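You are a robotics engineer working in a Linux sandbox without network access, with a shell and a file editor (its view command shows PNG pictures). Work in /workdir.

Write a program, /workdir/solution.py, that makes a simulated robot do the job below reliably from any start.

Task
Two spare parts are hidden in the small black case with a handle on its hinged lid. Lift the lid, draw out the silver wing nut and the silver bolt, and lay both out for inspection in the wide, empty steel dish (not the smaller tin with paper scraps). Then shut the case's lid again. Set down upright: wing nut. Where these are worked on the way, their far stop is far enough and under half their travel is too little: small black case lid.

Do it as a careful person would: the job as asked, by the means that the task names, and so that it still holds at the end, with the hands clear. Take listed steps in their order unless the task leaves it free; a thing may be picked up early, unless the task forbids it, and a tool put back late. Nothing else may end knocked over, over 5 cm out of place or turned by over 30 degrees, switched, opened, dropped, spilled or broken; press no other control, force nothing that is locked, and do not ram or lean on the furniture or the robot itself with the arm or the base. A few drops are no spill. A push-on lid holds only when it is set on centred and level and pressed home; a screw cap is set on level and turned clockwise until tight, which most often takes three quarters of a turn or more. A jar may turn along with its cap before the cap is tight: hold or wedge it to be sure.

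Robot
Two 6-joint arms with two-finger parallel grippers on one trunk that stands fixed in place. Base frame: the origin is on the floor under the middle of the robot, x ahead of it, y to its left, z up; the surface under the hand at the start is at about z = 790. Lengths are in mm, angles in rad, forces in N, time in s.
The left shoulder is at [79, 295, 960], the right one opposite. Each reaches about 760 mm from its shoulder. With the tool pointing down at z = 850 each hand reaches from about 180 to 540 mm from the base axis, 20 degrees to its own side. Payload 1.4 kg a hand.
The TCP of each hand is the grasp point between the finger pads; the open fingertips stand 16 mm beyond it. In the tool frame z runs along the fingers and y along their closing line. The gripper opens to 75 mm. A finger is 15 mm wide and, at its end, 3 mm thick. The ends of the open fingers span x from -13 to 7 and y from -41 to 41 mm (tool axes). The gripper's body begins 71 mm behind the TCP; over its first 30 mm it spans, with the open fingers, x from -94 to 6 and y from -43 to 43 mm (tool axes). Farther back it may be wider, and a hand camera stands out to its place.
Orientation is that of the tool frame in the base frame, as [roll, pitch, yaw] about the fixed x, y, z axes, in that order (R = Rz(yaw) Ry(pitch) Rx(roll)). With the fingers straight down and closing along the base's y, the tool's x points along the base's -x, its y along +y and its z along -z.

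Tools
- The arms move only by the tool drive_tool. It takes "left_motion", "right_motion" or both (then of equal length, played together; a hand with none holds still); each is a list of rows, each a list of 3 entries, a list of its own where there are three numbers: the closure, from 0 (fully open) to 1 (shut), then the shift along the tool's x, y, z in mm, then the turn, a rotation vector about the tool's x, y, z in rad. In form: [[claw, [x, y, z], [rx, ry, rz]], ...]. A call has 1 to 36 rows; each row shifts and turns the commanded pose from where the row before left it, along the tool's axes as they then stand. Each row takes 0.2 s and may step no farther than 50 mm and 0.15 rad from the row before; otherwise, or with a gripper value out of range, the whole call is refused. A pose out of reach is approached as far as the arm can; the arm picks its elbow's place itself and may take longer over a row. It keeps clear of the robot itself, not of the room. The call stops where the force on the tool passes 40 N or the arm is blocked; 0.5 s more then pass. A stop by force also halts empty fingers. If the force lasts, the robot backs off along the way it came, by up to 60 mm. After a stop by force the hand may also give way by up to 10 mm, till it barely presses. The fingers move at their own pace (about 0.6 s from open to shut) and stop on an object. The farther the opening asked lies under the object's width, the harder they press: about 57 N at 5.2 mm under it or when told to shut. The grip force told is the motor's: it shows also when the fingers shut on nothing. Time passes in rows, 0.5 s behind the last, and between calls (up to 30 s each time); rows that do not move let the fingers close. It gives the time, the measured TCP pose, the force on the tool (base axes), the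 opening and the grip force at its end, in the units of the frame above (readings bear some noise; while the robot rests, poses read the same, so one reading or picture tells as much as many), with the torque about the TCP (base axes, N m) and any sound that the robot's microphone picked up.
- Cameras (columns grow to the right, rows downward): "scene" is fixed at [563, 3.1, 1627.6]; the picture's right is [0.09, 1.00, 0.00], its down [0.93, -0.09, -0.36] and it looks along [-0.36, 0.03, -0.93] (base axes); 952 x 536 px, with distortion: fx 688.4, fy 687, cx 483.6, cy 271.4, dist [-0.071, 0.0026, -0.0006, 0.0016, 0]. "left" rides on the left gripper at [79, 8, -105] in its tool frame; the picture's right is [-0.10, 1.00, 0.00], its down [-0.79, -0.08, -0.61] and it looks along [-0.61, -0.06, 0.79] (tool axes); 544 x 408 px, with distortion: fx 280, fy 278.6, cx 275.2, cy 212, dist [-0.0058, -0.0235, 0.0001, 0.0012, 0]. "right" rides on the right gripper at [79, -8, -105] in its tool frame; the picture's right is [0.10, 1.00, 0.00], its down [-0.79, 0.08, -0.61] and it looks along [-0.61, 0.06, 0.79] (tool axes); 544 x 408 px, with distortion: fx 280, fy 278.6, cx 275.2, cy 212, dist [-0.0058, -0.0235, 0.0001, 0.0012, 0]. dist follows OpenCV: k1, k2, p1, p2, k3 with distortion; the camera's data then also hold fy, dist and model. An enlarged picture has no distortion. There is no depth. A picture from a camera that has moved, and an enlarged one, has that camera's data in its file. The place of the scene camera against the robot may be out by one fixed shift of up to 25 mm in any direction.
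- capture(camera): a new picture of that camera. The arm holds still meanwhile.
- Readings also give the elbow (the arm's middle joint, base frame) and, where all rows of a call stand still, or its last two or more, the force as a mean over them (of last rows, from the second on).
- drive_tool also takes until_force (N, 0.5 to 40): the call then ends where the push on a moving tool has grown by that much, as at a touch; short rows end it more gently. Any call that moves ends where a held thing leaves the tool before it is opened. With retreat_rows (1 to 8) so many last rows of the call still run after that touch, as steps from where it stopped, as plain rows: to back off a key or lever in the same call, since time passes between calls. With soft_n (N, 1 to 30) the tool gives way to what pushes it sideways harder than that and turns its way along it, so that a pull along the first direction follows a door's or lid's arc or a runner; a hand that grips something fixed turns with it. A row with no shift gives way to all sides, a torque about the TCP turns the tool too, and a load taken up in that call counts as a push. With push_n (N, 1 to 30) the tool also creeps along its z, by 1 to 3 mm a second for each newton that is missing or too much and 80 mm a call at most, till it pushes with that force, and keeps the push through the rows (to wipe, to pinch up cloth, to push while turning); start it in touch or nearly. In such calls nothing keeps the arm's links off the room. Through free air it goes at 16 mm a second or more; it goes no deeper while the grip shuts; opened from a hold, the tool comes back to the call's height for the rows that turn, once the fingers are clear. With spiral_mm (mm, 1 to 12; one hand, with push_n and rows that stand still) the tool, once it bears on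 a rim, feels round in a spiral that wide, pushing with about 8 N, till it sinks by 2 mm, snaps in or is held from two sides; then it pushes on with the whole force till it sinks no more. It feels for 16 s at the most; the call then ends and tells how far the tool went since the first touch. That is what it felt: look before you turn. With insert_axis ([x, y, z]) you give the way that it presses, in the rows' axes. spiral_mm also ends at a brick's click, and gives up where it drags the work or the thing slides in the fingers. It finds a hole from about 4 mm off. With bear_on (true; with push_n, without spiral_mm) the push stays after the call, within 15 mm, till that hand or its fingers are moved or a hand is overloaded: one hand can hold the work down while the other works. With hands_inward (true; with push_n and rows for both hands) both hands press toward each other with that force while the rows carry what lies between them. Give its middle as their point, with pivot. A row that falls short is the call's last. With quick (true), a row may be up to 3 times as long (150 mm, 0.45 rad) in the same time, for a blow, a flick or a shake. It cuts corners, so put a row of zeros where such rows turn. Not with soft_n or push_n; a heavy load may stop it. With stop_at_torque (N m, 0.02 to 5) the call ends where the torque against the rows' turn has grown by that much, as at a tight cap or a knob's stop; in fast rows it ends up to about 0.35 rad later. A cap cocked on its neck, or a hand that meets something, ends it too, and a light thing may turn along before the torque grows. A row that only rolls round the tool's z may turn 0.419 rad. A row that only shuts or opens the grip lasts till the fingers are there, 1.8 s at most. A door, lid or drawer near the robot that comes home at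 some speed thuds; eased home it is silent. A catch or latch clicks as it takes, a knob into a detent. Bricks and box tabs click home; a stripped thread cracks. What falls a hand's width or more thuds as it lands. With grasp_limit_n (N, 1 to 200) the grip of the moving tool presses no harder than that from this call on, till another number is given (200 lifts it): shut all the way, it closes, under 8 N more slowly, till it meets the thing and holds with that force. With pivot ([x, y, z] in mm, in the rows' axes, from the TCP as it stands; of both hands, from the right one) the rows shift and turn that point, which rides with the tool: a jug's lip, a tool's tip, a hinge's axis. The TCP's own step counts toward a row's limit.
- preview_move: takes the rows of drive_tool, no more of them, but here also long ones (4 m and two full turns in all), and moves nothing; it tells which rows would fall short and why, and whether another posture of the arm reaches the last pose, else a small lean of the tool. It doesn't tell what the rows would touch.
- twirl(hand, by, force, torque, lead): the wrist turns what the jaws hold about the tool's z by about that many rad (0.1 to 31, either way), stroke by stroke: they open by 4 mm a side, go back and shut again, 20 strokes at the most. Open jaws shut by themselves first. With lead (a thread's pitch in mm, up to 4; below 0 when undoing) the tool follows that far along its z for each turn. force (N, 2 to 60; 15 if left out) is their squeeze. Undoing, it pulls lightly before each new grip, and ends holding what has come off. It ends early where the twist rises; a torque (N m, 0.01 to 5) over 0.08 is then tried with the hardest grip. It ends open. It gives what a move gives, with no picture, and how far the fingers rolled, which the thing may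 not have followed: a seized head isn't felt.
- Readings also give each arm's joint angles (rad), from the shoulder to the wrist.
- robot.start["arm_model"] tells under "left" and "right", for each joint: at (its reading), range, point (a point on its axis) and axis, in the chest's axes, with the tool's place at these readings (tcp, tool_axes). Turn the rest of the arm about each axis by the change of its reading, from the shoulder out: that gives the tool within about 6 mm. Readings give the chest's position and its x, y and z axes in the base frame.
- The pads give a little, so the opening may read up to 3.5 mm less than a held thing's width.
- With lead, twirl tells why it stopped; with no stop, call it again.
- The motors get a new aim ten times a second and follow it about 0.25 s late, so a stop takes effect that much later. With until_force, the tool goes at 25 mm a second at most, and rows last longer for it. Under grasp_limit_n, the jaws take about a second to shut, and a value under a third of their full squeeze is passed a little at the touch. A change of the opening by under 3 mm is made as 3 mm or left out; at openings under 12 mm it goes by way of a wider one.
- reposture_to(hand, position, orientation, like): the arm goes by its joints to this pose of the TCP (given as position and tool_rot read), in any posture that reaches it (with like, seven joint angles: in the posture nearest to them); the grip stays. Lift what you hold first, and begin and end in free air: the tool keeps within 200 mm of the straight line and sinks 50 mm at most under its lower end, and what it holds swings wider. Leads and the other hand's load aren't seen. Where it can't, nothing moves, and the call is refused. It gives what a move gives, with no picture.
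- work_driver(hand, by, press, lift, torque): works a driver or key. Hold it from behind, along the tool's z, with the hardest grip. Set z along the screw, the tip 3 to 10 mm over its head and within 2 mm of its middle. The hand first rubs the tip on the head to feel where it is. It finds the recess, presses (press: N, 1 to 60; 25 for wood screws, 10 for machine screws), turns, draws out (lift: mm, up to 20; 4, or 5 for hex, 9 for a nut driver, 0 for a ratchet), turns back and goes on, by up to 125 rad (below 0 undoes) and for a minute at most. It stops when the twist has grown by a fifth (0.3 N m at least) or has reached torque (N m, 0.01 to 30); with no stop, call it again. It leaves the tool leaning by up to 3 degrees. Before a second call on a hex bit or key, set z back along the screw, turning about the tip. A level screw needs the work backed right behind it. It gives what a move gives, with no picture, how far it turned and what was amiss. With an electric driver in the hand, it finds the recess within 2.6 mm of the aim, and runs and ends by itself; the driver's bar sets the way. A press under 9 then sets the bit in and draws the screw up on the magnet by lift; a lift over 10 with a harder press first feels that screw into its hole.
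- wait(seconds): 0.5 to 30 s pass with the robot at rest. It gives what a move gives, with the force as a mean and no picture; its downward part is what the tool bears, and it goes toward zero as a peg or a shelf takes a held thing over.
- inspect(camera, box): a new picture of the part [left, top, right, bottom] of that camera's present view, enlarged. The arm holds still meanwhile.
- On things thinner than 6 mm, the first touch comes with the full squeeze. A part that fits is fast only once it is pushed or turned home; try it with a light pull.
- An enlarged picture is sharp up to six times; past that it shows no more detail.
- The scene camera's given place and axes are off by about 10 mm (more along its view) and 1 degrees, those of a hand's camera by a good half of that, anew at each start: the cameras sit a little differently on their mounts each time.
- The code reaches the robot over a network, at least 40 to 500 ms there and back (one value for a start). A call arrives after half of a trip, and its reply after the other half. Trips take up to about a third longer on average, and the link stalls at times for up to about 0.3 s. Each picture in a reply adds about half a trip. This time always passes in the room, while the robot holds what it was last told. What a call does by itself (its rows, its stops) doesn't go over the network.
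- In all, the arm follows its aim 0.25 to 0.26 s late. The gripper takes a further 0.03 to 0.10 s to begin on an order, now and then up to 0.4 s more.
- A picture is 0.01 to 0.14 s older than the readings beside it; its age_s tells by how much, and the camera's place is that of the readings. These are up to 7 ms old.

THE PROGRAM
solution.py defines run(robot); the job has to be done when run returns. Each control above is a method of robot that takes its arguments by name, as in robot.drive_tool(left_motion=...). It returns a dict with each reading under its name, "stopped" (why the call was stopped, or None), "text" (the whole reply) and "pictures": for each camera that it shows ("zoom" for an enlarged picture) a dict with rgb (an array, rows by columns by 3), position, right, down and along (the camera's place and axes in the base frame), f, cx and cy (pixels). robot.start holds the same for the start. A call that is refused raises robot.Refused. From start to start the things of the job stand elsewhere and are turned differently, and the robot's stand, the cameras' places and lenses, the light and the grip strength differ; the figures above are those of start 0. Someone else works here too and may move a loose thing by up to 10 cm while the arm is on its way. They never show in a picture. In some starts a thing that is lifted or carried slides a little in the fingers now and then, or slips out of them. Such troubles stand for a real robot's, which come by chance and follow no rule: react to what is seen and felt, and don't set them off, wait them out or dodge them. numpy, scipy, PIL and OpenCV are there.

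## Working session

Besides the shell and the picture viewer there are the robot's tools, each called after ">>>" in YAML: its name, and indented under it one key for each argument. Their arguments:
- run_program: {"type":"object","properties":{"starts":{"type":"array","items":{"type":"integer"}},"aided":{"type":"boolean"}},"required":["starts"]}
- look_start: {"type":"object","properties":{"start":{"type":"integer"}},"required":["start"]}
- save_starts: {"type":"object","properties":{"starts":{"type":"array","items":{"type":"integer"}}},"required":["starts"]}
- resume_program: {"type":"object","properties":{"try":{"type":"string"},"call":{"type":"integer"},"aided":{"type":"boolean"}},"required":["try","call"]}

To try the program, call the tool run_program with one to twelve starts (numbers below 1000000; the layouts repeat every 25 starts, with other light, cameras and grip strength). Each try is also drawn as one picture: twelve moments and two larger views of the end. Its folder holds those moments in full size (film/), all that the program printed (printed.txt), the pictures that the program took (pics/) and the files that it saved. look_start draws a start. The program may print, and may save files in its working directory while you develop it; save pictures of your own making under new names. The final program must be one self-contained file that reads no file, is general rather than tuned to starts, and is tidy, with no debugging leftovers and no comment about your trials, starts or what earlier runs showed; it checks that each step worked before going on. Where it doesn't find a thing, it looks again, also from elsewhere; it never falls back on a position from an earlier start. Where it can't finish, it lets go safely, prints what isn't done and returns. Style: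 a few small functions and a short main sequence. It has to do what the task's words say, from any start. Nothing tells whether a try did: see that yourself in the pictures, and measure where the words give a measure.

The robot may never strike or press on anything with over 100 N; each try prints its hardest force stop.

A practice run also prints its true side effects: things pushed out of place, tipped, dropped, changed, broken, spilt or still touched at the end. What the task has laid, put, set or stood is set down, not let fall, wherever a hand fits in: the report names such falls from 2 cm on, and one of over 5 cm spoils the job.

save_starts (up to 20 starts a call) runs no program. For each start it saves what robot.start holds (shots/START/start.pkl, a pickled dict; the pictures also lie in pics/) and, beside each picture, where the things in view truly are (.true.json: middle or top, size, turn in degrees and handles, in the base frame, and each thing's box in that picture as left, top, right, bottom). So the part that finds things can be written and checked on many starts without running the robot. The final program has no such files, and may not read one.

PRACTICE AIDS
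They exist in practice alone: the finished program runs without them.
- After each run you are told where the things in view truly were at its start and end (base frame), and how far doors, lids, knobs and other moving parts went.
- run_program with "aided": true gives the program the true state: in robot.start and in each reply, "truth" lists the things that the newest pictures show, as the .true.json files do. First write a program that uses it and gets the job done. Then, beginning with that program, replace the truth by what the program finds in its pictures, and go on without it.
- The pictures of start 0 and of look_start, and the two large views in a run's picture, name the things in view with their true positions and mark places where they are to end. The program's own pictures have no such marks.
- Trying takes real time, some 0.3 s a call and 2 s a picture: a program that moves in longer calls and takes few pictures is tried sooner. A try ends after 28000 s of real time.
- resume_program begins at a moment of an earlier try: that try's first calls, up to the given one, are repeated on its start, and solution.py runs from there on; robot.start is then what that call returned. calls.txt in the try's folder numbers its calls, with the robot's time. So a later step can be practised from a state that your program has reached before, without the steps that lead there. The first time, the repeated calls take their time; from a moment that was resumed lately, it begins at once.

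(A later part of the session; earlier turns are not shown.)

```bash
cd /workdir && cat src/plan.py
```

```text
# ---------------------------------------------------------------- what is known, and planning with it

CARRY = TABLE + 64.0  # fingertips at this height pass over the walls of case and dish
LOW = 25.0  # and at this height above their grip they pass over a part
LEANS = (-32, -22, -5, 5, 15, 25, 32)  # degrees; the camera's side of the hand sinks as they grow
MOST_LEAN, MOST_TILT = 41, 26  # of the hand over a floor, and of a nut that is to settle upright
Lying = namedtuple("Lying", "spot rest")
Grasp = namedtuple("Grasp", "tool held hold")
Move = namedtuple("Move", "arm part grasp place")


def hand_points(opening):
    """Points all over fingers, gripper body and hand camera, in the tool frame."""
    points = [block(np.linspace(-94, 6, 9), np.linspace(-45, 45, 7), (-71, -100, -130)),
              block((60, 82, 104), (-22, 0, 22), (-90, -112, -134))]
    for z in np.arange(TIP, -70, -6.0):
        back = np.interp(-z, [-16, -12.5, 24.5, 60], [-3.5, -8.5, -40.7, -70])
        outer = opening / 2 + np.interp(-z, [-16, 12.5, 44.5, 71], [2.5, 7.8, 21, 30])
        points.append(block(np.linspace(back, 6.5, int(3 - back / 8)), (-outer, outer), [z]))
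    return np.vstack(points)


def hover(tool):
    """The pose above, with the fingertips at carrying height."""
    low = above(tool, LOW)
    return shift(z=CARRY - apply(low, (0, 0, TIP))[2]) @ low


def gripping(hold, yaw, lean, roll=0, aside=0):
    """A leaning tool with the middle of its pads at a hold, in the frame of the part's spot."""
    tool = turn("z", yaw) @ turn("x", roll) @ tool_at((0, 0, 0), 0, -lean)
    tool = shift(z=hold.rise - apply(tool, FINGER[3:6] * (1, 0, 1))[:, 2].min()) @ tool
    middle = apply(tool, (-1, 0, 0))
    middle += tool[:3, 2] * (hold.point[2] - middle[2]) / tool[2, 2]
    return shift(*hold.point[:2]) @ turn("z", hold.yaw) @ shift(-middle[0], aside - middle[1]) @ tool


@lru_cache(maxsize=None)
def grasp_choices(part, hold):
    """Ways to take a part by one of its holds, each with a cost."""
    choices, rolls = [], (0, -4, 4, -8, 8, -14, 14) if hold.opening < 40 else [0]
    for yaw, lean in product((0, 180), LEANS):
        held = inv(gripping(hold, yaw, lean)) @ part.rests[hold.rest]
        for roll, aside in product(rolls, (0, -3, 3, -5.5, 5.5)):
            cost = hold.cost + ((lean - 8) / 20) ** 2 + abs(roll) / 30 + (aside / 5.5) ** 2
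            choices.append((Grasp(gripping(hold, yaw, lean, roll, aside), held, hold), cost))
    return choices


def setting_down(part, grasp, rest):
    """The tool in the frame of the spot where it lets a part go, or None if it cannot lean that far."""
    tool = part.rests[rest] @ inv(grasp.held)
    lean = np.degrees(np.arctan2(-tool[2, 0], -tool[2, 2]))
    tilt = np.clip(lean, LEANS[0], MOST_LEAN) - lean
    if abs(tilt) > MOST_TILT or abs(tool[2, 1]) > 0.3:
        return None
    tool = pose(rotation=Rot.from_rotvec(np.radians(-tilt) * tool[:3, 1]).as_matrix()) @ tool
    return shift(z=-apply(tool @ grasp.held, part.points)[:, 2].min()) @ tool


def gap_to_box(points, middle, half):
    beyond = np.abs(points - middle) - half
    return np.linalg.norm(np.maximum(beyond, 0), axis=-1) + np.minimum(beyond.max(axis=-1), 0)


class Bench:
    """Where the case, its lid, the dish, the parts and free places on the table were last seen."""

    def __init__(self):
        self.case, self.lid, self.dish, self.parts, self.free = None, 0.0, None, {}, []

    def beside_case(self, points):
        return gap_to_box(apply(inv(self.case), points)[..., :2], 0, (38.5, 68.5))

    def from_dish_middle(self, points):
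        return np.linalg.norm(apply(inv(self.dish), points)[..., :2], axis=-1)

    def holder(self, spot):
        """What a thing at this spot lies in or on."""
        if self.beside_case(spot[:3, 3]) < 0:
            return "case"
        return "dish" if self.from_dish_middle(spot[:3, 3]) < FLOOR_RADIUS + 3 else "table"

    def floor(self, holder):
        return self.case @ shift(z=CASE_FLOOR) if holder == "case" else self.dish @ shift(z=DISH_FLOOR)

    def mouth(self, holder):
        """The rim through which the floor of the case or the dish is seen."""
        if holder == "case":
            return apply(self.case, block((-37.5, 37.5), (-67.5, 67.5), [35]))
        return apply(self.dish, circle(RIM_RADIUS - 3, RIM_HEIGHT))

    def bodies(self, but=None, holders=True):
        """Convex bodies of all parts but one and, if asked for, of case and dish."""
        bodies = [apply(spot @ part.rests[rest], body) for part, (spot, rest) in self.parts.items()
                  for body in part.bodies if part is not but]
        if holders:
            bodies += [apply(self.case @ lid_frame(self.lid), body) for body in [LID] + BARS]
            bodies += [apply(self.case, BASE), apply(self.dish, DISH)]
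        return bodies

    def update(self, holder, frame):
        """Note a new pose of the case or the dish; what lies in it goes along."""
        for part, (spot, rest) in self.parts.items():
            if self.holder(spot) == holder:
                self.parts[part] = Lying(frame @ inv(getattr(self, holder)) @ spot, rest)
        setattr(self, holder, frame)

    def clearance(self, points, but=None, holder=None):
        """Least distance of each set of points from case, lid, dish and all parts but one.

        With a holder named, the points have to keep to its side of the walls.
        """
        in_lid = apply(inv(self.case @ lid_frame(self.lid)), points)
        case_z, dish_z = (apply(inv(frame), points)[..., 2] for frame in (self.case, self.dish))
        wall = np.interp(dish_z, [DISH_FLOOR, RIM_HEIGHT], [FLOOR_RADIUS + 2, RIM_RADIUS - 2])
        outside = {"case": self.beside_case(points), "dish": self.from_dish_middle(points) - wall}
        from_case, from_dish = (np.abs(gap) if not holder else -gap if name == holder else gap
                                for name, gap in outside.items())
        gaps = [np.maximum(from_case - 1.5, case_z - 36), np.maximum(from_dish - 3, dish_z - RIM_HEIGHT - 1),
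                gap_to_box(in_lid, (0, 0, 42), (41, 71, 6)), gap_to_box(in_lid, (0, 0, 64), (4, 40, 18))]
        for part, (spot, rest) in self.parts.items():
            if part is not but:
                local = apply(inv(spot @ part.rests[rest]), points)
                gaps += [gap_to_box(local, (body.min(0) + body.max(0)) / 2, np.ptp(body, axis=0) / 2)
                         for body in part.bodies]
        return np.min(gaps, axis=(0, -1))

    def route(self, arm, goal, points, but=None):
        """A way to a pose that the arm can follow and on which these points touch nothing."""
        ends = np.array([arm.aim, goal])
        need = min(10, self.clearance(apply(ends, points), but).min() - 1)
        middle = ends[:, :3, 3].mean(0)
        neutral = arm.facing(middle)
        for height, back, turning in product((0, 110, 170, 220), (0, 50, 110), (False, True)):
            via = [shift(*-back * arm.outward(T[:3, 3]), max(0, TABLE + height - T[2, 3])) @ T for T in ends]
            if turning:
                via.insert(1, shift(*(via[0] + via[1])[:3, 3] / 2 - middle) @ neutral)
            way = np.array(through([arm.aim] + via + [goal], 12))
            if arm.reaches(*way[2:]) and self.clearance(apply(way, points), but).min() > need:
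                return [T for T, before in zip(via + [goal], [arm.aim] + via) if apart(T, before) > 0.1] or [goal]
        raise Trouble(f"there is no free way for the {arm.side} arm to {goal[:3, 3].round()}")

    def comfort(self, arm, tools, opening, part, holder, least):
        """How much room the arm has at each tool pose and above it; minus infinity where it has too little."""
        gaps = self.clearance(apply(tools, hand_points(opening)), part, holder)
        comfort, good = np.full(len(tools), -np.inf), gaps > least
        if good.any():
            room = arm.chain.room(tools[good], bent=True)
            hovers = [hover(T) for T in tools[good][room > 0.08]]
            room[room > 0.08] = np.minimum(room[room > 0.08], arm.chain.room(hovers, bent=True) if hovers else 0)
            merit = np.minimum(np.where(gaps < 1, 2 * gaps - 4, gaps / 3 - 0.3)[good], np.minimum(room / 0.08 - 1, 2))
            comfort[good] = np.where(room > 0.08, merit, -np.inf)
        return comfort

    def places(self, arm, part, grasp, holder, rest):
        """Places in the dish or on the table where the arm can set a part down, the best first."""
        tool = setting_down(part, grasp, rest)
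        if holder == "dish":
            spots = [self.floor("dish") @ shift(x, y) for x, y in product(range(-33, 34, 11), repeat=2)
                     if 20 < np.hypot(x, y) < 35]
        else:
            spots = [T for T in (shift(x, y, TABLE) for x, y in self.free) if self.holder(T) == "table"]
        if tool is None or not spots:
            return []
        spots = np.array([spot @ turn("z", yaw) for spot, yaw in product(spots, range(0, 360, 20))])
        room = self.clearance(apply(spots @ part.rests[rest], part.points), part)
        good = room > (12 if holder == "dish" else 24)
        spots, room, tools = spots[good], room[good], spots[good] @ tool
        if not good.any():
            return []
        comfort = self.comfort(arm, tools, max(grasp.hold.opening, 27), part, holder, 3)
        turning = np.array([np.linalg.norm(rotvec(T[:3, :3] @ arm.facing(T[:3, 3])[:3, :3].T)) for T in tools])
        cost = 0.3 * turning + self.from_dish_middle(spots[:, :3, 3]) / 300 - comfort - np.minimum(room, 45) / 30
        return [Lying(spots[i], rest) for i in np.argsort(cost) if np.isfinite(cost[i])]

    def hidden(self, points, eyes):
        """For each place of a camera, the share of these points that lie behind the wall of the case."""
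        points, eyes = apply(inv(self.case), points)[None], apply(inv(self.case), eyes)[:, None]
        crossing = points + (eyes - points) * (36 - points[..., 2:]) / (eyes - points)[..., 2:]
        return ((np.abs(crossing[..., :2]) > (37, 67)).any(-1) & (np.abs(points[..., :2]) < (38, 68)).all(-1)).mean(-1)

    def grasps(self, arms, part, lying):
        """Arms and grasps that can take a part from where it lies, the easiest of each kind, with their costs."""
        best = {}
        for arm, hold in product(arms, part.holds[lying.rest]):
            grasps, costs = zip(*grasp_choices(part, hold))
            tools = np.array([lying.spot @ grasp.tool for grasp in grasps])
            hidden = self.hidden(apply(lying.spot @ part.rests[lying.rest], part.points),
                                 (tools @ arm.mount)[:, :3, 3] + (0, 0, LOW))
            comfort = self.comfort(arm, tools, hold.opening, part, self.holder(lying.spot), -2)
            for cost, grasp in zip(costs + 1.5 * hidden - comfort, grasps):
                kind = arm, grasp.held.tobytes()
                if cost < best.get(kind, [np.inf])[0]:
                    best[kind] = cost, arm, grasp
        return sorted(best.values(), key=lambda option: option[0])

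    def gain(self, arm, part, grasp):
        """A place that brings a held part on: upright in the dish, or upright at least."""
        holders = ["dish"] if grasp.hold.rest == UPRIGHT else ["dish", "table"]
        return next((place for holder in holders for place in self.places(arm, part, grasp, holder, UPRIGHT)), None)

    def relay(self, arms, arm, part, grasp):
        """A place on the table from which a new grasp brings a held part on, even if it lands a little askew."""
        tried = []
        for place in self.places(arm, part, grasp, "table", grasp.hold.rest):
            if len(tried) < 14 and all(apart(place.spot, spot) > 75 for spot in tried):
                tried.append(place.spot)
                askew = (place._replace(spot=place.spot @ turn("z", yaw)) for yaw in (-10, 10))
                if all(self.direct_move(self.grasps(arms, part, lying), part) for lying in askew):
                    return place
        return None

    def any_place(self, arm, part, grasp):
        return next(iter(self.places(arm, part, grasp, "table", grasp.hold.rest)), None)

    def direct_move(self, options, part):
        for cost, arm, grasp in options:
            place = cost < options[0][0] + (1.5 if grasp.hold.rest == UPRIGHT else 5) and self.gain(arm, part, grasp)
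            if place:
                return Move(arm, part, grasp, place)
        return None

    def next_move(self, arms, part):
        """A move that brings a part on, at once or by way of the table; None if there is none."""
        options, kinds = self.grasps(arms, part, self.parts[part]), {}
        for _, arm, grasp in options:
            kinds.setdefault((arm, grasp.hold, grasp.held[:3, 1].round().astype(int).tobytes()), (arm, grasp))
        relays = (Move(arm, part, grasp, find(arm, part, grasp))
                  for find in (partial(self.relay, arms), self.any_place) for arm, grasp in kinds.values())
        return self.direct_move(options, part) or next((move for move in relays if move.place), None)
```

```bash
cd /workdir && cat src/job.py
```

```text
# ---------------------------------------------------------------- the job

PARK = {"left": tool_at((200, 450, 990)), "right": tool_at((200, -450, 990))}
PARTS = NUT, BOLT
FAINT = 0.38  # the least score of a part that is seen where it was expected
PATIENCE = 16  # troubles after which steps are no longer tried over and over


class Lookout:
    """Moves the hands about and keeps the bench up to date with what the cameras show."""

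    def __init__(self, robot):
        self.robot, self.bench = robot, Bench()
        self.arms = [Arm(robot, side) for side in PARK]
        self.left, self.load, self.first_edges, self.troubles = self.arms[0], None, None, 0
        self.last_place = {}

    def move(self, arm, goal, opening=None):
        points, part = hand_points(max(arm.asked, opening or 0)), None
        if self.load and self.load.arm is arm:
            part = self.load.part
            points = np.vstack([points, apply(self.load.grasp.held, part.points)])
        known = self.bench.case is not None and self.bench.dish is not None
        arm.go(*(self.bench.route(arm, goal, points, part) if known else [goal]), opening=opening)

    def park(self, but=None):
        for arm in self.arms:
            if arm is not but and np.linalg.norm((arm.aim - PARK[arm.side])[:3, 3]) > 50:
                self.move(arm, PARK[arm.side])

    def travel(self, arm, goal, opening=None):
        """Move one hand to a pose by a free way, with the other one parked."""
        self.park(but=arm)
        self.move(arm, goal, opening)

    def scene(self):
        return View(self.robot.capture(camera="scene")["pictures"]["scene"])

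    def wide_views(self):
        """Pictures of the whole bench, from ever new places."""
        if not self.load:
            self.park()
            yield self.scene()
        for arm, share in product([self.load.arm] if self.load else self.arms, (0.1, 0.9, 0.5)):
            self.travel(arm, arm.facing(np.array([330, share * arm.chain.points[0][1], TABLE + 190])))
            yield self.scene()
            yield arm.look()

    def survey(self):
        """Find the case and the dish afresh."""
        missing = {"dish"} if self.load else {"case", "dish"}
        for view in self.wide_views():
            case, dish = search_case(view), search_dish(view)
            if case:
                self.bench.update("case", level(case.frame, TABLE))
                self.bench.lid = case.lid
                missing.discard("case")
            if dish is not None:
                self.bench.update("dish", level(dish, TABLE))
                missing.discard("dish")
            if not missing:
                break
        else:
            raise Trouble(f"the {missing.pop()} is not to be seen")
        if not self.load:
            self.park()
            edges = table_edges(view if view.tool is None else self.scene())
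            self.first_edges = edges if self.first_edges is None else self.first_edges
            self.bench.free = free_spots(edges, self.bench.case, self.bench.dish)
            for arm in self.arms:
                arm.has_bearings = False

    def adopt(self, arm, holder, frame):
        """Note where a hand sees the case or the dish; its height, and at first its place, set the arm right."""
        way = (getattr(self.bench, holder) - frame)[:3, 3]
        if arm.has_bearings or np.linalg.norm(way[:2]) > 60:
            way[:2] = 0
        arm.rebase(way)
        self.bench.update(holder, shift(*way) @ frame)

    def see_case(self, arm, least=0.7, **search):
        fit = read_case(arm.look(), self.bench.case, **search)
        print('  case', arm.side, round(fit.share, 2), round(fit.lid), (fit.frame - self.bench.case)[:3, 3])
        if fit.share < least:
            raise Trouble("the case is not where it was")
        self.adopt(arm, "case", fit.frame)
        self.bench.lid = fit.lid

    def see_dish(self, arm):
        frame, share = fit_dish(arm.look(), self.bench.dish, 48, 8 if arm.has_bearings else 20)
        print('  dish', arm.side, round(share, 2), (frame - self.bench.dish)[:3, 3])
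        if share < 0.72:
            raise Trouble("the dish is not where it was")
        self.adopt(arm, "dish", frame)

    def view_case(self):
        """Look down on the whole case with the left hand, once more if it did not stand as expected."""
        arm = self.left
        for _ in range(3):
            views = [tool_at((0, 25 + 2.2 * lean, 155), -90, -18) @ turn("y", -lean) for lean in (0, 10, 20, 30, 40)]
            view = views[arm.easiest(self.bench.case @ views)]
            self.travel(arm, self.bench.case @ view, OPEN)
            self.see_case(arm, search=48, yaws=(-8, 0, 8))
            if np.linalg.norm((self.bench.case @ view - arm.aim)[:3, 3]) < 20:
                break

    def looking_down(self, arms, point):
        """An arm and a pose that bring a hand camera over a point, from another side after each trouble."""
        arms = sorted(arms, key=lambda arm: np.linalg.norm(point - arm.chain.points[0]))
        for back, arm, swing in product((0, 50, 110), arms, ((0, 35, -35)[self.troubles % 3], 0)):
            place = np.r_[point[:2] - back * arm.outward(point), TABLE + 135]
            goal = arm.facing(place, 5 + back / 4) @ turn("z", swing)
            if arm.reaches(goal, room=0.08) and self.bench.clearance(apply(goal, hand_points(OPEN))) > 12:
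                return arm, goal
        return None

    def view_dish(self, arms=None):
        goal = self.looking_down(arms or self.arms, self.bench.dish[:3, 3])
        if not goal:
            raise Trouble("no hand gets over the dish")
        self.travel(*goal, OPEN)
        self.see_dish(goal[0])
        return goal[0]

    def take_bearings(self, arm):
        if arm is self.left and not arm.has_bearings:
            self.view_case()
        elif not arm.has_bearings:
            self.view_dish([arm])

    def match(self, arm, part, ground, reach, depth=2.0, rest=None):
        """Look closely for a part around the origin of a surface's frame; returns a score and how it lies."""
        view, holder = arm.zoom(ground[:3, 3] + (0, 0, 8), 0.7 * reach + part.radius + 7), self.bench.holder(ground)
        if holder != "table":
            view.clear = view.clear * view.cover(self.bench.mouth(holder))
        for body in self.bench.bodies(but=part, holders=holder == "table"):
            view.hide(body)
        spot, found, score = find_part(view, part, ground, reach, depth, rest)
        print('  part', part.name, holder, round(reach), rest, round(score, 2), spot[:3, 3], round(heading(spot)), found)
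        return score, Lying(spot, found)

    def see_again(self, arm, part, reach, depth=2.0):
        spot, rest = self.bench.parts.pop(part)
        self.last_place[part] = spot
        score, lying = self.match(arm, part, spot, reach, depth, rest)
        if score < FAINT:
            raise Trouble(f"the {part.name} is not where it was")
        self.bench.parts[part] = lying
        return lying.spot

    def search(self, arm, part, grounds, reach, depth=2.0):
        """Look for a part around these places and once more at the best match; tells whether it is there."""
        self.bench.parts.pop(part, None)
        score, lying = max((self.match(arm, part, ground, reach, depth) for ground in grounds), key=lambda m: m[0])
        if reach > 20 and score > 0.28:
            score, lying = self.match(arm, part, lying.spot, 14, depth)
        if score > part.clear_match:
            self.bench.parts[part], self.last_place[part] = lying, lying.spot
        return part in self.bench.parts

    def last_holder(self, part):
        return self.bench.holder(self.last_place.get(part, self.bench.case))

    def search_holder(self, arm, holder, part=None):
        """Look in the case or the dish for a part and for what was last there; first for the plainer bolt."""
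        floor = self.bench.floor(holder)
        grounds, reach = ([floor @ shift(y=y) for y in (-30, 30)], 32) if holder == "case" else ([floor], 54)
        wanted = [each for each in (BOLT, NUT) if each is part or self.last_holder(each) == holder]
        for each in wanted:
            self.bench.parts.pop(each, None)
        for each in wanted:
            if not (self.load and each is self.load.part):
                self.search(arm, each, grounds, reach)

    def changed_places(self):
        """Where the table no longer looks as it did at first."""
        self.park()
        view = self.scene()
        for body in self.bench.bodies():
            view.hide(body, 6)
        return new_things(self.first_edges, table_edges(view))

    def places_around(self, part):
        """Places on the table all round the one where a part was last, the nearest first."""
        last = self.last_place.get(part, self.bench.case)[:2, 3]
        return [shift(*last + way, TABLE) for way in sorted(product((0, -80, 80), repeat=2), key=np.linalg.norm)]

    def search_table(self, part, places):
        for place in places:
            print('  table place', place[:3, 3])
            view = self.bench.holder(place) == "table" and self.looking_down(self.arms, place[:3, 3])
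            if view:
                self.take_bearings(view[0])
                self.travel(*view, OPEN)
                if self.search(view[0], part, [place], 42, 3.0):
                    return


class Job(Lookout):
    """The steps of the job."""

    def __init__(self, robot):
        super().__init__(robot)
        self.set_down, self.lean, self.unsure = set(), 0, True
        self.mishaps = Trouble, robot.Refused

    # -- the lid

    def on_lid(self, point, angle, pitch, back=0.0):
        tool = tool_at(apply(lid_frame(angle), point), -90, pitch)
        return self.bench.case @ tool @ turn("y", -self.lean) @ shift(z=-back)

    def at_handle(self, angle, back=3.0):
        return self.on_lid(HANDLE, angle, -45 + 0.45 * angle, back)

    def over_handle(self, angle):
        """Where the fingers leave the handle of the raised lid without brushing the lid."""
        return self.at_handle(angle, 68) @ shift(y=8) @ turn("x", -12)

    def view_lid(self):
        """Look at the case, choose how far the hand leans along the lid to reach all of its arc, and tell its angle."""
        self.view_case()
        leans, arcs = (15, 22, 30, 8, 0, 38), []
        for self.lean in leans:
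            arcs.append([self.at_handle(0, 50), self.at_handle(82), self.over_handle(82), self.on_lid(LID_EDGE, 100, -20, 42)])
        self.lean = leans[self.left.easiest(arcs)]
        return self.bench.lid

    def lead_handle(self, angles):
        """Lead the handle along its arc between half shut fingers: a pinch would drag the light case along."""
        self.left.go(*[self.at_handle(angle) for angle in angles], step=8)

    def raise_by_handle(self):
        arm = self.left
        self.travel(arm, self.at_handle(0, 50), 34)
        self.see_case(arm, least=0.85)
        if self.bench.lid > 10:
            return
        arm.approach(self.at_handle(0, 18), self.at_handle(0))
        self.see_case(arm, least=0.8, heights=[0], lids=[[0]])
        if np.linalg.norm((self.at_handle(0) - arm.tool)[:3, 3]) > 14:
            raise Trouble("the fingers are not round the middle of the handle")
        arm.go(opening=16)
        self.lead_handle(range(5, 60, 5))
        self.see_case(arm, lids=[range(38, 66, 4)])
        top = next((a for a in range(82, 70, -2) if arm.reaches(self.at_handle(a), self.over_handle(a))), 70)
        self.lead_handle(np.linspace(60, top, 6))
        arm.go(opening=22)
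        arm.go(self.at_handle(top, 15), self.over_handle(top), step=12)
        self.bench.lid = top - 5

    def lower_by_handle(self):
        arm, angle = self.left, self.bench.lid
        self.travel(arm, self.over_handle(angle), 26)
        arm.go(self.at_handle(angle, 20), self.at_handle(angle), step=12)
        arm.go(opening=16)
        self.lead_handle(np.r_[np.arange(angle, 22, -5), 19, 17, np.arange(15, -2, -0.5)])
        arm.go(opening=34)
        arm.go(self.at_handle(0, 50), step=15)
        self.bench.lid = 0

    def swing_by_edge(self, goal):
        """Straddle the raised lid's free edge and lead it to an angle."""
        arm = self.left
        self.travel(arm, self.on_lid(LID_EDGE, self.bench.lid, -20, 42), 46)
        self.see_case(arm)
        angle = self.bench.lid
        if angle < 40:
            return
        lead = shift(y=14 if goal > angle else -16)
        arm.go(self.on_lid(LID_EDGE, angle, -20), step=15)
        arm.go(self.on_lid(LID_EDGE, goal, -20) @ lead, step=8)
        arm.go(self.on_lid(LID_EDGE, goal, -20), self.on_lid(LID_EDGE, goal, -20, 42), step=12)
        self.bench.lid = goal

    def open_lid(self):
        for _ in range(3):
            if self.view_lid() > 95:
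                return
            if self.bench.lid < 20:
                self.raise_by_handle()
            self.swing_by_edge(100)
        raise Trouble("the lid does not stay open")

    def shut_lid(self):
        for _ in range(5):
            if self.view_lid() < 5:
                return
            if self.bench.lid > 84:
                self.swing_by_edge(75)
            else:
                self.lower_by_handle()
        raise Trouble("the lid does not shut")

    # -- the parts

    def locate(self, part):
        """Look for a part in the case, in the dish and on the table, first where it was last."""
        self.set_down.discard(part)
        last = self.last_holder(part)
        for where in sorted(("dish", "table", "case", "around"), key=lambda where: where != last):
            if where == "case" and (last == "case" or self.bench.lid > 20):
                self.open_lid()
                self.search_holder(self.left, where, part)
            if where == "dish":
                self.search_holder(self.view_dish(), where, part)
            if where in ("table", "around"):
                self.search_table(part, self.changed_places() if where == "table" else self.places_around(part))
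            if part in self.bench.parts:
                return
        raise Trouble(f"the {part.name} is not to be seen")

    def see_holder(self, arm, holder):
        if holder == "case":
            self.see_case(arm, lids=[[self.bench.lid], [0]])
        if holder == "dish":
            self.see_dish(arm)

    def straddle(self, arm, part, grasp):
        """From just above a part, lower the open fingers to both sides of it until they are seen well placed."""
        hold, spot = grasp.hold, self.see_again(arm, part, 8)
        for _ in range(4):
            goal, height = spot @ grasp.tool, 0.0
            arm.settle(above(goal, LOW))
            if hold.rise:
                arm.sink(goal, (18, 12, 6, 0))
            else:
                arm.touch_down(goal)
                height = min(apply(inv(spot), arm.fingertips())[:, 2].min(), 12)
            print('  touch', round(height, 1), 'reading', (inv(goal) @ arm.tool)[:3, 3])
            spot = spot @ shift(z=height)
            score, lying = self.match(arm, part, spot, 8 + min(abs(height), 10), 0.7, self.bench.parts[part].rest)
            if score > FAINT:
                spot, self.bench.parts[part] = lying.spot, lying
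            along = (inv(spot @ grasp.tool) @ arm.tool)[0, 3]
            across = apply(inv(arm.tool) @ spot, hold.point)[1]
            print('  miss', round(along, 1), round(across, 1))
            if abs(along) < hold.slack and abs(across) < (hold.opening - hold.width) / 2:
                return
            arm.go(above(arm.aim, LOW + 16), step=12)
        raise Trouble(f"the fingers do not get round the {part.name}")

    def pick(self, move):
        arm, part, grasp = move[:3]
        spot = self.bench.parts[part].spot
        holder = self.bench.holder(spot)
        self.travel(arm, hover(spot @ grasp.tool), grasp.hold.opening)
        self.see_holder(arm, holder)
        goal = self.see_again(arm, part, 24, 3.0) @ grasp.tool
        if self.bench.clearance(apply(goal, hand_points(grasp.hold.opening)), part, holder) < -4:
            raise Trouble(f"the {part.name} has been moved")
        arm.approach(hover(goal), above(goal, LOW + 12), above(goal, LOW))
        self.straddle(arm, part, grasp)
        if not grasp.hold.rise:
            arm.ease()
        arm.go(opening=0)
        print('  grip', arm.opening)
        del self.bench.parts[part]
        if not max(0.4, grasp.hold.width - 4) < arm.opening < grasp.hold.width + 0.6:
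            arm.go(opening=grasp.hold.opening)
            raise Trouble(f"the fingers did not shut on the {part.name}")
        self.load = move
        arm.go(above(arm.aim, LOW + 10), hover(arm.aim), step=12)
        print('  lifted', arm.opening)

    def carry(self):
        """Bring the held part over the place where it is to be set down, and note that place."""
        arm, part, grasp, planned = self.load
        for place in (planned, None, None):
            self.bench.parts.pop(part, None)
            place = (place or self.bench.gain(arm, part, grasp) or self.bench.relay(self.arms, arm, part, grasp)
                     or self.bench.any_place(arm, part, grasp))
            if not place:
                raise Trouble(f"there is no place for the {part.name}")
            self.travel(arm, hover(place.spot @ setting_down(part, grasp, place.rest)))
            self.bench.parts[part] = place
            self.see_holder(arm, self.bench.holder(place.spot))
            if apart(self.bench.parts[part].spot, place.spot) < 25:
                break
            self.search_holder(arm, "dish")

    def place(self):
        arm, part, grasp = self.load[:3]
        self.carry()
        spot, rest = self.bench.parts.pop(part)
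        goal = spot @ setting_down(part, grasp, rest)
        arm.approach(above(goal, LOW + 12), above(goal, LOW))
        height = arm.touch_down(goal)
        print('  touched', round(height, 1), (inv(goal) @ arm.tool)[:3, 3], arm.opening)
        if height > 20 or arm.opening < 0.4:
            raise Trouble(f"the {part.name} did not come down on its place")
        self.release()
        if not self.search(arm, part, [spot], 18, 3.0):
            raise Trouble(f"the {part.name} is not where it was set down")
        self.set_down.add(part)

    def release(self):
        """Ease the push on the part that has been set down, open the fingers and raise them."""
        arm, grasp = self.load.arm, self.load.grasp
        arm.ease()
        arm.go(opening=max(grasp.hold.opening, 27))
        self.last_place[self.load.part], self.load = arm.tool, None
        arm.go(above(arm.aim, LOW), hover(arm.aim), step=12)

    def laid_out(self, part):
        lying = self.bench.parts.get(part)
        return bool(lying) and lying.rest == UPRIGHT and self.bench.holder(lying.spot) == "dish"

    def lay_out(self, part):
        """Bring a part into the dish; one that has fallen in is taken up and set down properly."""
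        for _ in range(14):
            if self.load:
                self.place()
            if part not in self.bench.parts:
                self.locate(part)
            if self.laid_out(part) and part in self.set_down:
                return
            if self.bench.holder(self.bench.parts[part].spot) == "case" and self.bench.lid < 95:
                self.open_lid()
            move = self.bench.next_move(self.arms, part)
            if not move and self.laid_out(part):
                return
            if not move:
                del self.bench.parts[part]
                raise Trouble(f"no hand can take the {part.name} where it lies")
            print('grasp', part.name, move.arm.side, move.grasp.hold.point, np.degrees(Rot.from_matrix(move.grasp.tool[:3, :3]).as_euler('xyz')), move.place.spot[:2, 3], move.place.rest)
            if move.arm.has_bearings:
                self.pick(move)
            else:
                self.take_bearings(move.arm)
        raise Trouble(f"the {part.name} does not get into the dish")

    def review(self):
        """Look once more at what lies in the dish."""
        arm = self.view_dish()
        for part in filter(self.laid_out, PARTS):
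            if not self.search(arm, part, [self.bench.parts[part].spot], 14):
                self.search_holder(arm, "dish")

    def fill_dish(self):
        """Lay out both parts, and again whichever is then not seen to lie as it should."""
        for _ in range(3):
            for part in PARTS:
                if not self.persist(self.lay_out, part) and self.load:
                    self.let_go()
            self.persist(self.review)
            if all(map(self.laid_out, PARTS)) or self.troubles >= PATIENCE:
                return

    # -- when something goes wrong

    def draw_clear(self):
        """Note a lost part and raise the hands out of the case or the dish, or off the lid."""
        self.load = self.load and self.load._replace(place=None)
        if self.load and self.load.arm.opening < 0.4:
            self.last_place[self.load.part] = self.load.arm.tool
            self.bench.parts.pop(self.load.part, None)
            self.load = None
        for arm in self.arms:
            with suppress(*self.mishaps):
                if arm.aim[2, 3] < CARRY:
                    arm.go(hover(arm.aim), step=12)
                elif arm.aim[2, 3] < TABLE + 135 and not self.load:
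                    arm.go(arm.aim @ shift(z=-50), opening=max(arm.asked, 26), step=15)

    def let_go(self):
        """Lower a part that is still held until it rests on whatever is under it, and leave it there."""
        arm = self.load.arm
        free = arm.lag()[2, 3]
        with suppress(*self.mishaps):
            while arm.opening > 0.4 and arm.lag()[2, 3] > free - 10 and arm.aim[2, 3] > TABLE - 30:
                arm.go(above(arm.aim, -8))
        with suppress(*self.mishaps):
            self.release()

    def persist(self, step, *arguments):
        """Do a step; after each trouble look at the bench afresh and try again. Tells whether it got done."""
        for _ in range(8 if self.troubles < PATIENCE else 2):
            try:
                if self.unsure:
                    self.draw_clear()
                    self.survey()
                self.unsure = False
                step(*arguments)
                return True
            except self.mishaps as trouble:
                print(f"Trouble: {trouble}.")
                self.troubles, self.unsure = self.troubles + 1, True
        return False

    def finish(self):
        """Take the hands away and tell what is not done."""
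        with suppress(*self.mishaps):
            if self.unsure:
                self.draw_clear()
            self.park()
        undone = [f"the {part.name} is not laid out in the dish" for part in PARTS if not self.laid_out(part)]
        undone += ["the lid is not shut"] * bool(self.bench.lid > 5)
        print("Not done: " + "; ".join(undone) + "." if undone else "Done.")


def run(robot):
    job = Job(robot)
    for _ in range(2):  # the second round only looks, unless something is amiss
        job.fill_dish()
        if job.bench.lid > 5:
            job.persist(job.shut_lid)
    job.finish()
```

```bash
cd /workdir && cat dev/hook.py dev/spy.py dev/lidprobe.py dev/drop.py dev/rep.py dev/lowcase.py dev/sh.py
```

```text
# ---- development hooks
import pickle, time
np.set_printoptions(precision=1, suppress=True, linewidth=170)
class Spy:
    def __init__(s, robot):
        s.robot=robot; s.start=robot.start; s.Refused=robot.Refused; s.truth={}; s.n=0; s.keep(robot.start); s.tag=''
    def keep(s, r):
        s.last=r
        for x in r.get('truth') or []: s.truth[x['name']]=x
    def __getattr__(s, k):
        f=getattr(s.robot,k)
        def g(**kw):
            r=f(**kw); s.n+=1; s.keep(r)
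            if r.get('stopped') and 'as much as was asked' not in r['stopped']: print('   [call %d stopped: %s]'%(s.n,r['stopped']))
            if 'heard' in r['text']: print('   [call %d %s]'%(s.n,r['text'][r['text'].index('heard'):][:60].strip()))
            if k in('capture','inspect') and kw['camera']=='scene': record(s,'scene',list(r['pictures'].values())[0])
            return r
        return g
def record(spy,cam,pic,**kw):
    with open('shots.pkl','ab') as f: pickle.dump(dict(cam=cam,pic=pic,truth=dict(spy.truth),call=spy.n,tag=spy.tag,**kw),f)
_view=Arm.view
def _v(s,picture):
    record(s.robot,s.side,picture,tool=s.tool,aim=s.aim,opening=s.opening,mount=s.mount)
    return _view(s,picture)
Arm.view=_v
def show(T): return '%s rot %s'%(T[:3,3],np.degrees(rotvec(T[:3,:3])))
_go=Arm.go
def _g(s,*a,**k):
    _go(s,*a,**k); d=(s.aim-s.tool)[:3,3]; r=np.degrees(np.linalg.norm(rotvec(s.aim[:3,:3].T@s.tool[:3,:3])))
    if np.linalg.norm(d)>17 or r>5: print('   [call %d LAG %s %s rot %.1f at %s q %s]'%(s.robot.n,s.side,d,r,s.tool[:3,3],s.robot.last[s.side+'_joint angles']))
Arm.go=_g
_find=find_part
def find_part(view,part,ground,reach,depth=2.0,rest=None):
    out=_find(view,part,ground,reach,depth,rest)
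    with open('finds.pkl','ab') as f: pickle.dump(dict(call=SPY[0].n,clear=np.packbits(view.clear>.5),part=part.name,ground=ground,reach=reach,depth=depth,rest=rest,out=out),f)
    return out
_read=read_case
def read_case(view,frame,**k):
    out=_read(view,frame,**k)
    with open('reads.pkl','ab') as f: pickle.dump(dict(call=SPY[0].n,frame=frame,k={a:[list(x) for x in b] if a=='lids' else b for a,b in k.items()},out=tuple(out)),f)
    return out
SPY=[]
_run=run
def run(robot):
    spy=Spy(robot); SPY.append(spy)
    def wrap(name):
        f=getattr(Job,name)
        def g(s,*a,**k):
            spy.tag=name+' '+' '.join(x.name for x in a if isinstance(x,Part))+' '.join(x.part.name for x in a if isinstance(x,Move)); print('>',spy.tag,'call',spy.n); t=time.process_time()
            try: return f(s,*a,**k)
            finally:
                if 'handle' in name or 'swing' in name: print('   lidtruth',spy.truth.get('small black case lid',{}).get('now'),spy.truth.get('small black case',{}).get('centre'))
                if name in('pick','place'): print('   truth',[(n,x['centre'],x.get('yaw'),x.get('tilt'),x.get('foot_top_z')) for n,x in spy.truth.items() if n in('wing nut','bolt')])
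        setattr(Job,name,g)
    for n in 'survey raise_by_handle lower_by_handle swing_by_edge pick place view_case view_dish locate review'.split(): wrap(n)
    import sys,traceback
    out=sys.stdout; sys.stdout=open('log.txt','w',buffering=1)
    try: _run(spy)
    except Exception: traceback.print_exc(file=sys.stdout)
    print('cpu',round(time.process_time())); sys.stdout=out
    print(''.join([l for l in open('log.txt') if 'Trouble:' in l or 'Error' in l or 'heard' in l or 'cpu' in l or 'one' in l[:8] or l[:4] in ('DROP','LOCA')]))
def _finish(s):
    pos=lambda: s.robot.truth['small black case']['centre'][:2]
    base_handle=Job.at_handle; out=[]
    for b0,b1,p0 in ((-6,6,-45),(3,3,-57),(-6,6,-57),(-6,-6,-45),(3,3,-45)):
        def at(self,angle,back=None):
            if back is None: back=np.interp(angle,[0,55,70],[b0,b1,3])
            return self.on_lid(HANDLE,angle,p0+(-8-p0)*angle/82,back)
        try:
            s.view_lid(); Job.at_handle=at; a=pos(); s.raise_by_handle(); Job.at_handle=base_handle; s.view_lid(); b=pos(); lid=s.bench.lid
            s.shut_lid(); out.append('%s: open %s lid %d, shut %s'%((b0,b1,p0),np.subtract(b,a),lid,np.subtract(pos(),b)))
        except Trouble as e:
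            Job.at_handle=base_handle; out.append('%s: %s %s'%((b0,b1,p0),e,np.subtract(pos(),a))); s.unsure=True; s.persist(s.shut_lid)
    print('DROP '+' | '.join(out))
Job.finish=_finish
# practice harness: lets each part fall once on its way
import os
START=int(os.getcwd().split('start')[-1].split('/')[0]) if 'start' in os.getcwd() else int(time.time())
RNG=np.random.default_rng(START); JOB=[]
DROPS={p:[RNG.choice(['lift','travel'],p=[.35,.65]),RNG.uniform(.15,1)] for p in PARTS}
_init=Job.__init__
def _i(s,r): _init(s,r); JOB.append(s); print('DROPS',START,[(p.name,d) for p,d in DROPS.items()])
Job.__init__=_i
_go2=Arm.go
def _g2(s,*poses,**k):
    import sys
    L=JOB and JOB[0].load; caller=sys._getframe(1).f_code.co_name
    if L and L.arm is s and L.part in DROPS and caller=={'lift':'pick','travel':'move'}[DROPS[L.part][0]]:
        kind,f=DROPS.pop(L.part); path=through([s.aim,*poses],5); f=f if kind=='travel' else .4+.6*f
        _go2(s,*path[:max(2,int(f*len(path)))][1::3],**k); _go2(s,opening=s.opening+9); _go2(s,opening=0)
        print('DROPPED',L.part.name,kind,round(f,2),s.tool[:3,3]); raise Trouble('dropped')
    _go2(s,*poses,**k)
Arm.go=_g2
_loc=Job.locate
def _l(s,part):
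    try: _loc(s,part)
    finally:
        x=s.robot.truth.get(part.name,{}); c=s.robot.truth.get('small black case',{}); y=s.bench.parts.get(part)
        print('LOCATED',part.name,y and (s.bench.holder(y.spot),(y.spot-s.bench.case)[:3,3],round(heading(y.spot)),y.rest),'truth',np.subtract(x.get('centre',0),c.get('centre',0)),x.get('yaw'),x.get('tilt'))
Job.locate=_l
import sys,glob,re
# rep.py run [pattern]: short report of a batch
for d in sorted(glob.glob('/workdir/runs/%03d_*'%int(sys.argv[1])),key=lambda d:int(re.search(r'start(\d+)',d).group(1))):
    print('==',d.split('/')[-1])
    pat=sys.argv[2] if len(sys.argv)>2 else 'TROUBLE|Trouble:|Error|stopped|heard'
    for l in open(d+'/log.txt'):
        if re.search(pat,l): print(l.rstrip()[:190])
from base import *
def rd(run,f):
    out=[]
    with open(f'/workdir/runs/{run}/{f}.pkl','rb') as h:
        while True:
            try: out.append(pickle.load(h))
            except EOFError: return out
if __name__=='__main__':
    ims=[]
    for run in sys.argv[2:]:
        S={s['call']:s for s in loadd(run)}
        for r in rd(run,'reads'):
            ev,share,F,lid=r['out']; s=S[r['call']]
            if share<float(sys.argv[1]) and len(ims)<12:
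                ims.append(label(draw_case(view_of(s),F,lid),f"{run[4:]} c{r['call']} {s['cam']} {share:.2f} {lid:.0f}"))
    mont(ims,'m.png',4,480); print(len(ims))
from base import *
# sh.py run_dir idx cols width
def loadd(d):
    out=[]
    with open('/workdir/runs/'+d+'/shots.pkl','rb') as f:
        while True:
            try: out.append(pickle.load(f))
            except EOFError: return out
if __name__=='__main__':
    S=loadd(sys.argv[1]); idx=eval(sys.argv[2]) if sys.argv[2]!='all' else range(len(S))
    mont([label(S[i]['pic']['rgb'][...,::-1].copy(),f"{i} c{S[i]['call']} {S[i]['tag']}") for i in idx if i<len(S)],'m.png',int(sys.argv[3]),int(sys.argv[4])); print(len(S))
```

```bash
cd /workdir && ls runs/030_start25 && cat runs/030_start25/log.txt | cut -c1-200 | head -150
```

```text
calls.txt
film
film.png
finds.pkl
log.txt
pics
printed.txt
reads.pkl
shots.pkl
solution.py
> survey  call 0
> locate wing nut call 3
> view_case  call 3
  case left 0.91 0 [-5.1 -4.5  4.4]
> raise_by_handle  call 5
  case left 0.83 0 [-10.8   5.8  14.9]
   lidtruth -0.0 [400.0, 100.0, 808.0]
Trouble: the case is not where it was.
> survey  call 8
> locate wing nut call 10
> view_case  call 10
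  case left 0.94 0 [-0.1 -0.9 -0.2]
> raise_by_handle  call 12
  case left 0.85 0 [-3.8  4.6  8.9]
  case left 0.96 0 [-1.5  2.   0.1]
  case left 0.97 46 [ 9.3  0.1 -8.2]
   lidtruth 77.0 [400.0, 100.0, 808.0]
> swing_by_edge  call 23
  case left 0.86 73 [ 2.   9.8 15.4]
   lidtruth 100.0 [400.0, 100.0, 808.0]
> view_case  call 28
  case left 0.95 100 [ -3.5 -14.6 -14.2]
  case left 0.95 100 [-1.4 -0.4 -2.1]
  part bolt case 32 None 0.44 [392.8  33.4 796.1] 177 0
  part bolt case 32 None 0.61 [407.  120.1 793.2] 90 0
  part bolt case 14 None 0.73 [406.9 120.2 793.4] 89 0
  part wing nut case 32 None 0.82 [405.1  55.9 796. ] 88 0
  part wing nut case 32 None 0.37 [374.8 149.4 791.1] -144 1
  part wing nut case 14 None 0.83 [405.1  56.1 796.3] 88 0
grasp wing nut left (0, 0, 5) [175.9  15.   -1.1] [378.1 -82.4] 0
> pick wing nut call 38
  case left 0.85 100 [ -0.  -28.1   0. ]
  part wing nut case 24 0 0.34 [412.5  41.7 796.8] 66 0
   truth [('bolt', [400.0, 130.0, 803.0], -90.0, 0, [794.0, 811.0]), ('wing nut', [400.0, 65.0, 804.0], -90.0, 0, [794.0, 813.0])]
Trouble: the wing nut is not where it was.
> survey  call 42
> locate wing nut call 44
> view_case  call 44
  case left 0.97 101 [ 1.4  1.8 -1.5]
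  part bolt case 32 None 0.45 [405.3  98.1 793.6] 94 0
  part bolt case 32 None 0.63 [404.6 118.2 792.9] 89 0
  part bolt case 14 None 0.74 [405.2 118.4 793.3] 90 0
  part wing nut case 32 None 0.83 [403.9  53.7 795.8] 88 0
  part wing nut case 32 None 0.47 [441.7 151.2 791.7] 131 1
  part wing nut case 14 None 0.82 [403.6  54.2 796.1] 88 0
grasp wing nut left (0, 0, 5) [175.9  15.   -1.1] [378.1 -82.4] 0
> pick wing nut call 52
  case left 0.85 101 [  0.7 -28.    1.1]
  part wing nut case 24 0 0.3 [411.3  39.1 795.8] 59 0
   truth [('bolt', [400.0, 130.0, 803.0], -90.0, 0, [794.0, 811.0]), ('wing nut', [400.0, 65.0, 804.0], -90.0, 0, [794.0, 813.0])]
Trouble: the wing nut is not where it was.
> survey  call 56
> locate wing nut call 58
> view_case  call 58
  case left 0.94 100 [-1.4  0.9 -0.9]
  part bolt case 32 None 0.45 [405.5  98.1 793.7] 94 0
  part bolt case 32 None 0.63 [405.5 118.2 793.2] 89 0
  part bolt case 14 None 0.75 [405.4 118.3 793.4] 89 0
  part wing nut case 32 None 0.82 [404.   53.5 795.4] 88 0
  part wing nut case 32 None 0.45 [441.8 151.  791.4] 132 1
  part wing nut case 14 None 0.82 [403.7  54.  795.5] 88 0
grasp wing nut left (0, 0, 5) [175.9  15.   -1.1] [378.1 -82.4] 0
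> pick wing nut call 66
  case left 0.96 100 [ 2.9  3.5 -0.6]
  part wing nut case 24 0 0.84 [406.6  55.8 796. ] 89 0
  part wing nut case 8 0 0.83 [405.6  59.4 796.4] 90 0
  touch -0.9 reading [-0.2 -0.5 -0.5]
  part wing nut case 9 0 0.76 [404.6  60.3 795.5] 90 0
  miss -1.4 -0.7
  grip 11.3
  lifted 11.3
   truth [('bolt', [400.0, 130.0, 803.0], -90.0, 0, [794.0, 811.0]), ('wing nut', [395.0, 69.0, 850.0], -89.0, 3, [840.0, 860.0])]
> place  call 89
  dish left 0.94 [-2.2 -0.7  3.7]
  touched 1.9 [-0.8  0.4 -1.8] 11.3
  part wing nut dish 18 None 0.72 [376.8 -85.  802.6] -62 0
   truth [('bolt', [400.0, 130.0, 803.0], -90.0, 0, [794.0, 811.0]), ('wing nut', [375.0, -75.0, 814.0], -59.0, 0, [804.0, 823.0])]
grasp bolt left (3, 0, 6) [175.9  15.   -1.1] [ 375.7 -126.5] 0
> pick bolt call 104
  case left 0.89 100 [-0.1  0.7  0.6]
  part bolt case 24 0 0.63 [408.2 122.8 793.6] 90 0
  part bolt case 8 0 0.57 [407.5 125.7 793.3] 90 0
  touch -2.7 reading [ 1.  -0.4  1.2]
  part bolt case 11 0 0.49 [406.2 123.7 790.5] 91 0
  miss 2.1 -1.3
  grip 8.3
  lifted 8.3
   truth [('bolt', [396.0, 133.0, 855.0], -90.0, 1, [846.0, 864.0]), ('wing nut', [375.0, -75.0, 814.0], -59.0, 0, [804.0, 823.0])]
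> place  call 127
  dish left 0.99 [ 1.3 -2.1 -3.2]
  touched 2.8 [-1.5 -0.7 -2.5] 8.3
  part bolt dish 18 None 0.68 [ 379.9 -132.3  805.9] 140 0
   truth [('bolt', [376.0, -120.0, 813.0], -40.0, 0, [804.0, 821.0]), ('wing nut', [375.0, -75.0, 814.0], -59.0, 0, [804.0, 823.0])]
> review  call 142
> view_dish  call 142
  dish right 0.96 [-4.3  9.5 -1.8]
  part wing nut dish 14 None 0.78 [377.4 -86.4 803.3] 120 0
  part bolt dish 14 None 0.75 [ 378.1 -132.4  806.5] 139 0
> view_case  call 147
  case left 0.97 101 [-0.6 -4.6  1.1]
> swing_by_edge  call 150
  case left 0.92 100 [4.5 4.1 1.4]
   lidtruth 76.1 [401.0, 100.0, 808.0]
> view_case  call 155
  case left 0.94 78 [-4.1 -4.8 -2.2]
> lower_by_handle  call 157
   [call 161 heard: thud]
   lidtruth -0.0 [402.0, 100.0, 808.0]
> view_case  call 164
  case left 0.9 0 [1.5 0.6 1.9]
> review  call 166
> view_dish  call 166
  dish right 0.96 [-0.2  0.1  1.4]
  part wing nut dish 14 None 0.77 [377.5 -86.5 803.5] 122 0
  part bolt dish 14 None 0.76 [ 378.3 -132.1  807.2] 141 0
> view_case  call 171
  case left 0.86 0 [-0.4 -1.1 -0.4]
> raise_by_handle  call 174
  case left 0.78 0 [-13.   10.7  15. ]
   lidtruth -0.0 [402.0, 100.0, 808.0]
> survey  call 177
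> view_case  call 179
  case left 0.92 0 [-0.5 -2.4  0.1]
> view_case  call 181
  case left 0.68 44 [ -0.2  -0.1 -15.9]
> survey  call 183
> view_case  call 185
  case left 0.97 0 [-0.1  0.2 -0.2]
> view_case  call 187
  case left 0.87 0 [ 2.   1.4 -0.5]
> raise_by_handle  call 189
  case left 0.9 0 [-20.5   8.1  17.8]
  case left 0.63 0 [ 1.3 -0.3  1.1]
   lidtruth -0.0 [402.0, 100.0, 808.0]
> survey  call 195
> view_case  call 197
  case left 1.0 0 [  0.8  -1.  -17.6]
  case left 0.89 0 [0.3 1.9 1.1]
> view_case  call 201
  case left 0.86 0 [0.2 0.9 0.5]
> raise_by_handle  call 203
  case left 0.91 0 [-2.8  0.3  5.4]
  case left 0.97 0 [ 0.9  0.6 -1.6]
  case left 0.93 42 [13.3  3.6 -5.4]
   lidtruth 73.9 [413.0, 99.0, 808.0]
> view_case  call 214
  case left 0.96 77 [ 2.4 -6.1  0.1]
> view_case  call 216
  case left 0.97 77 [-1.  -0.1 -1.8]
> lower_by_handle  call 218
```

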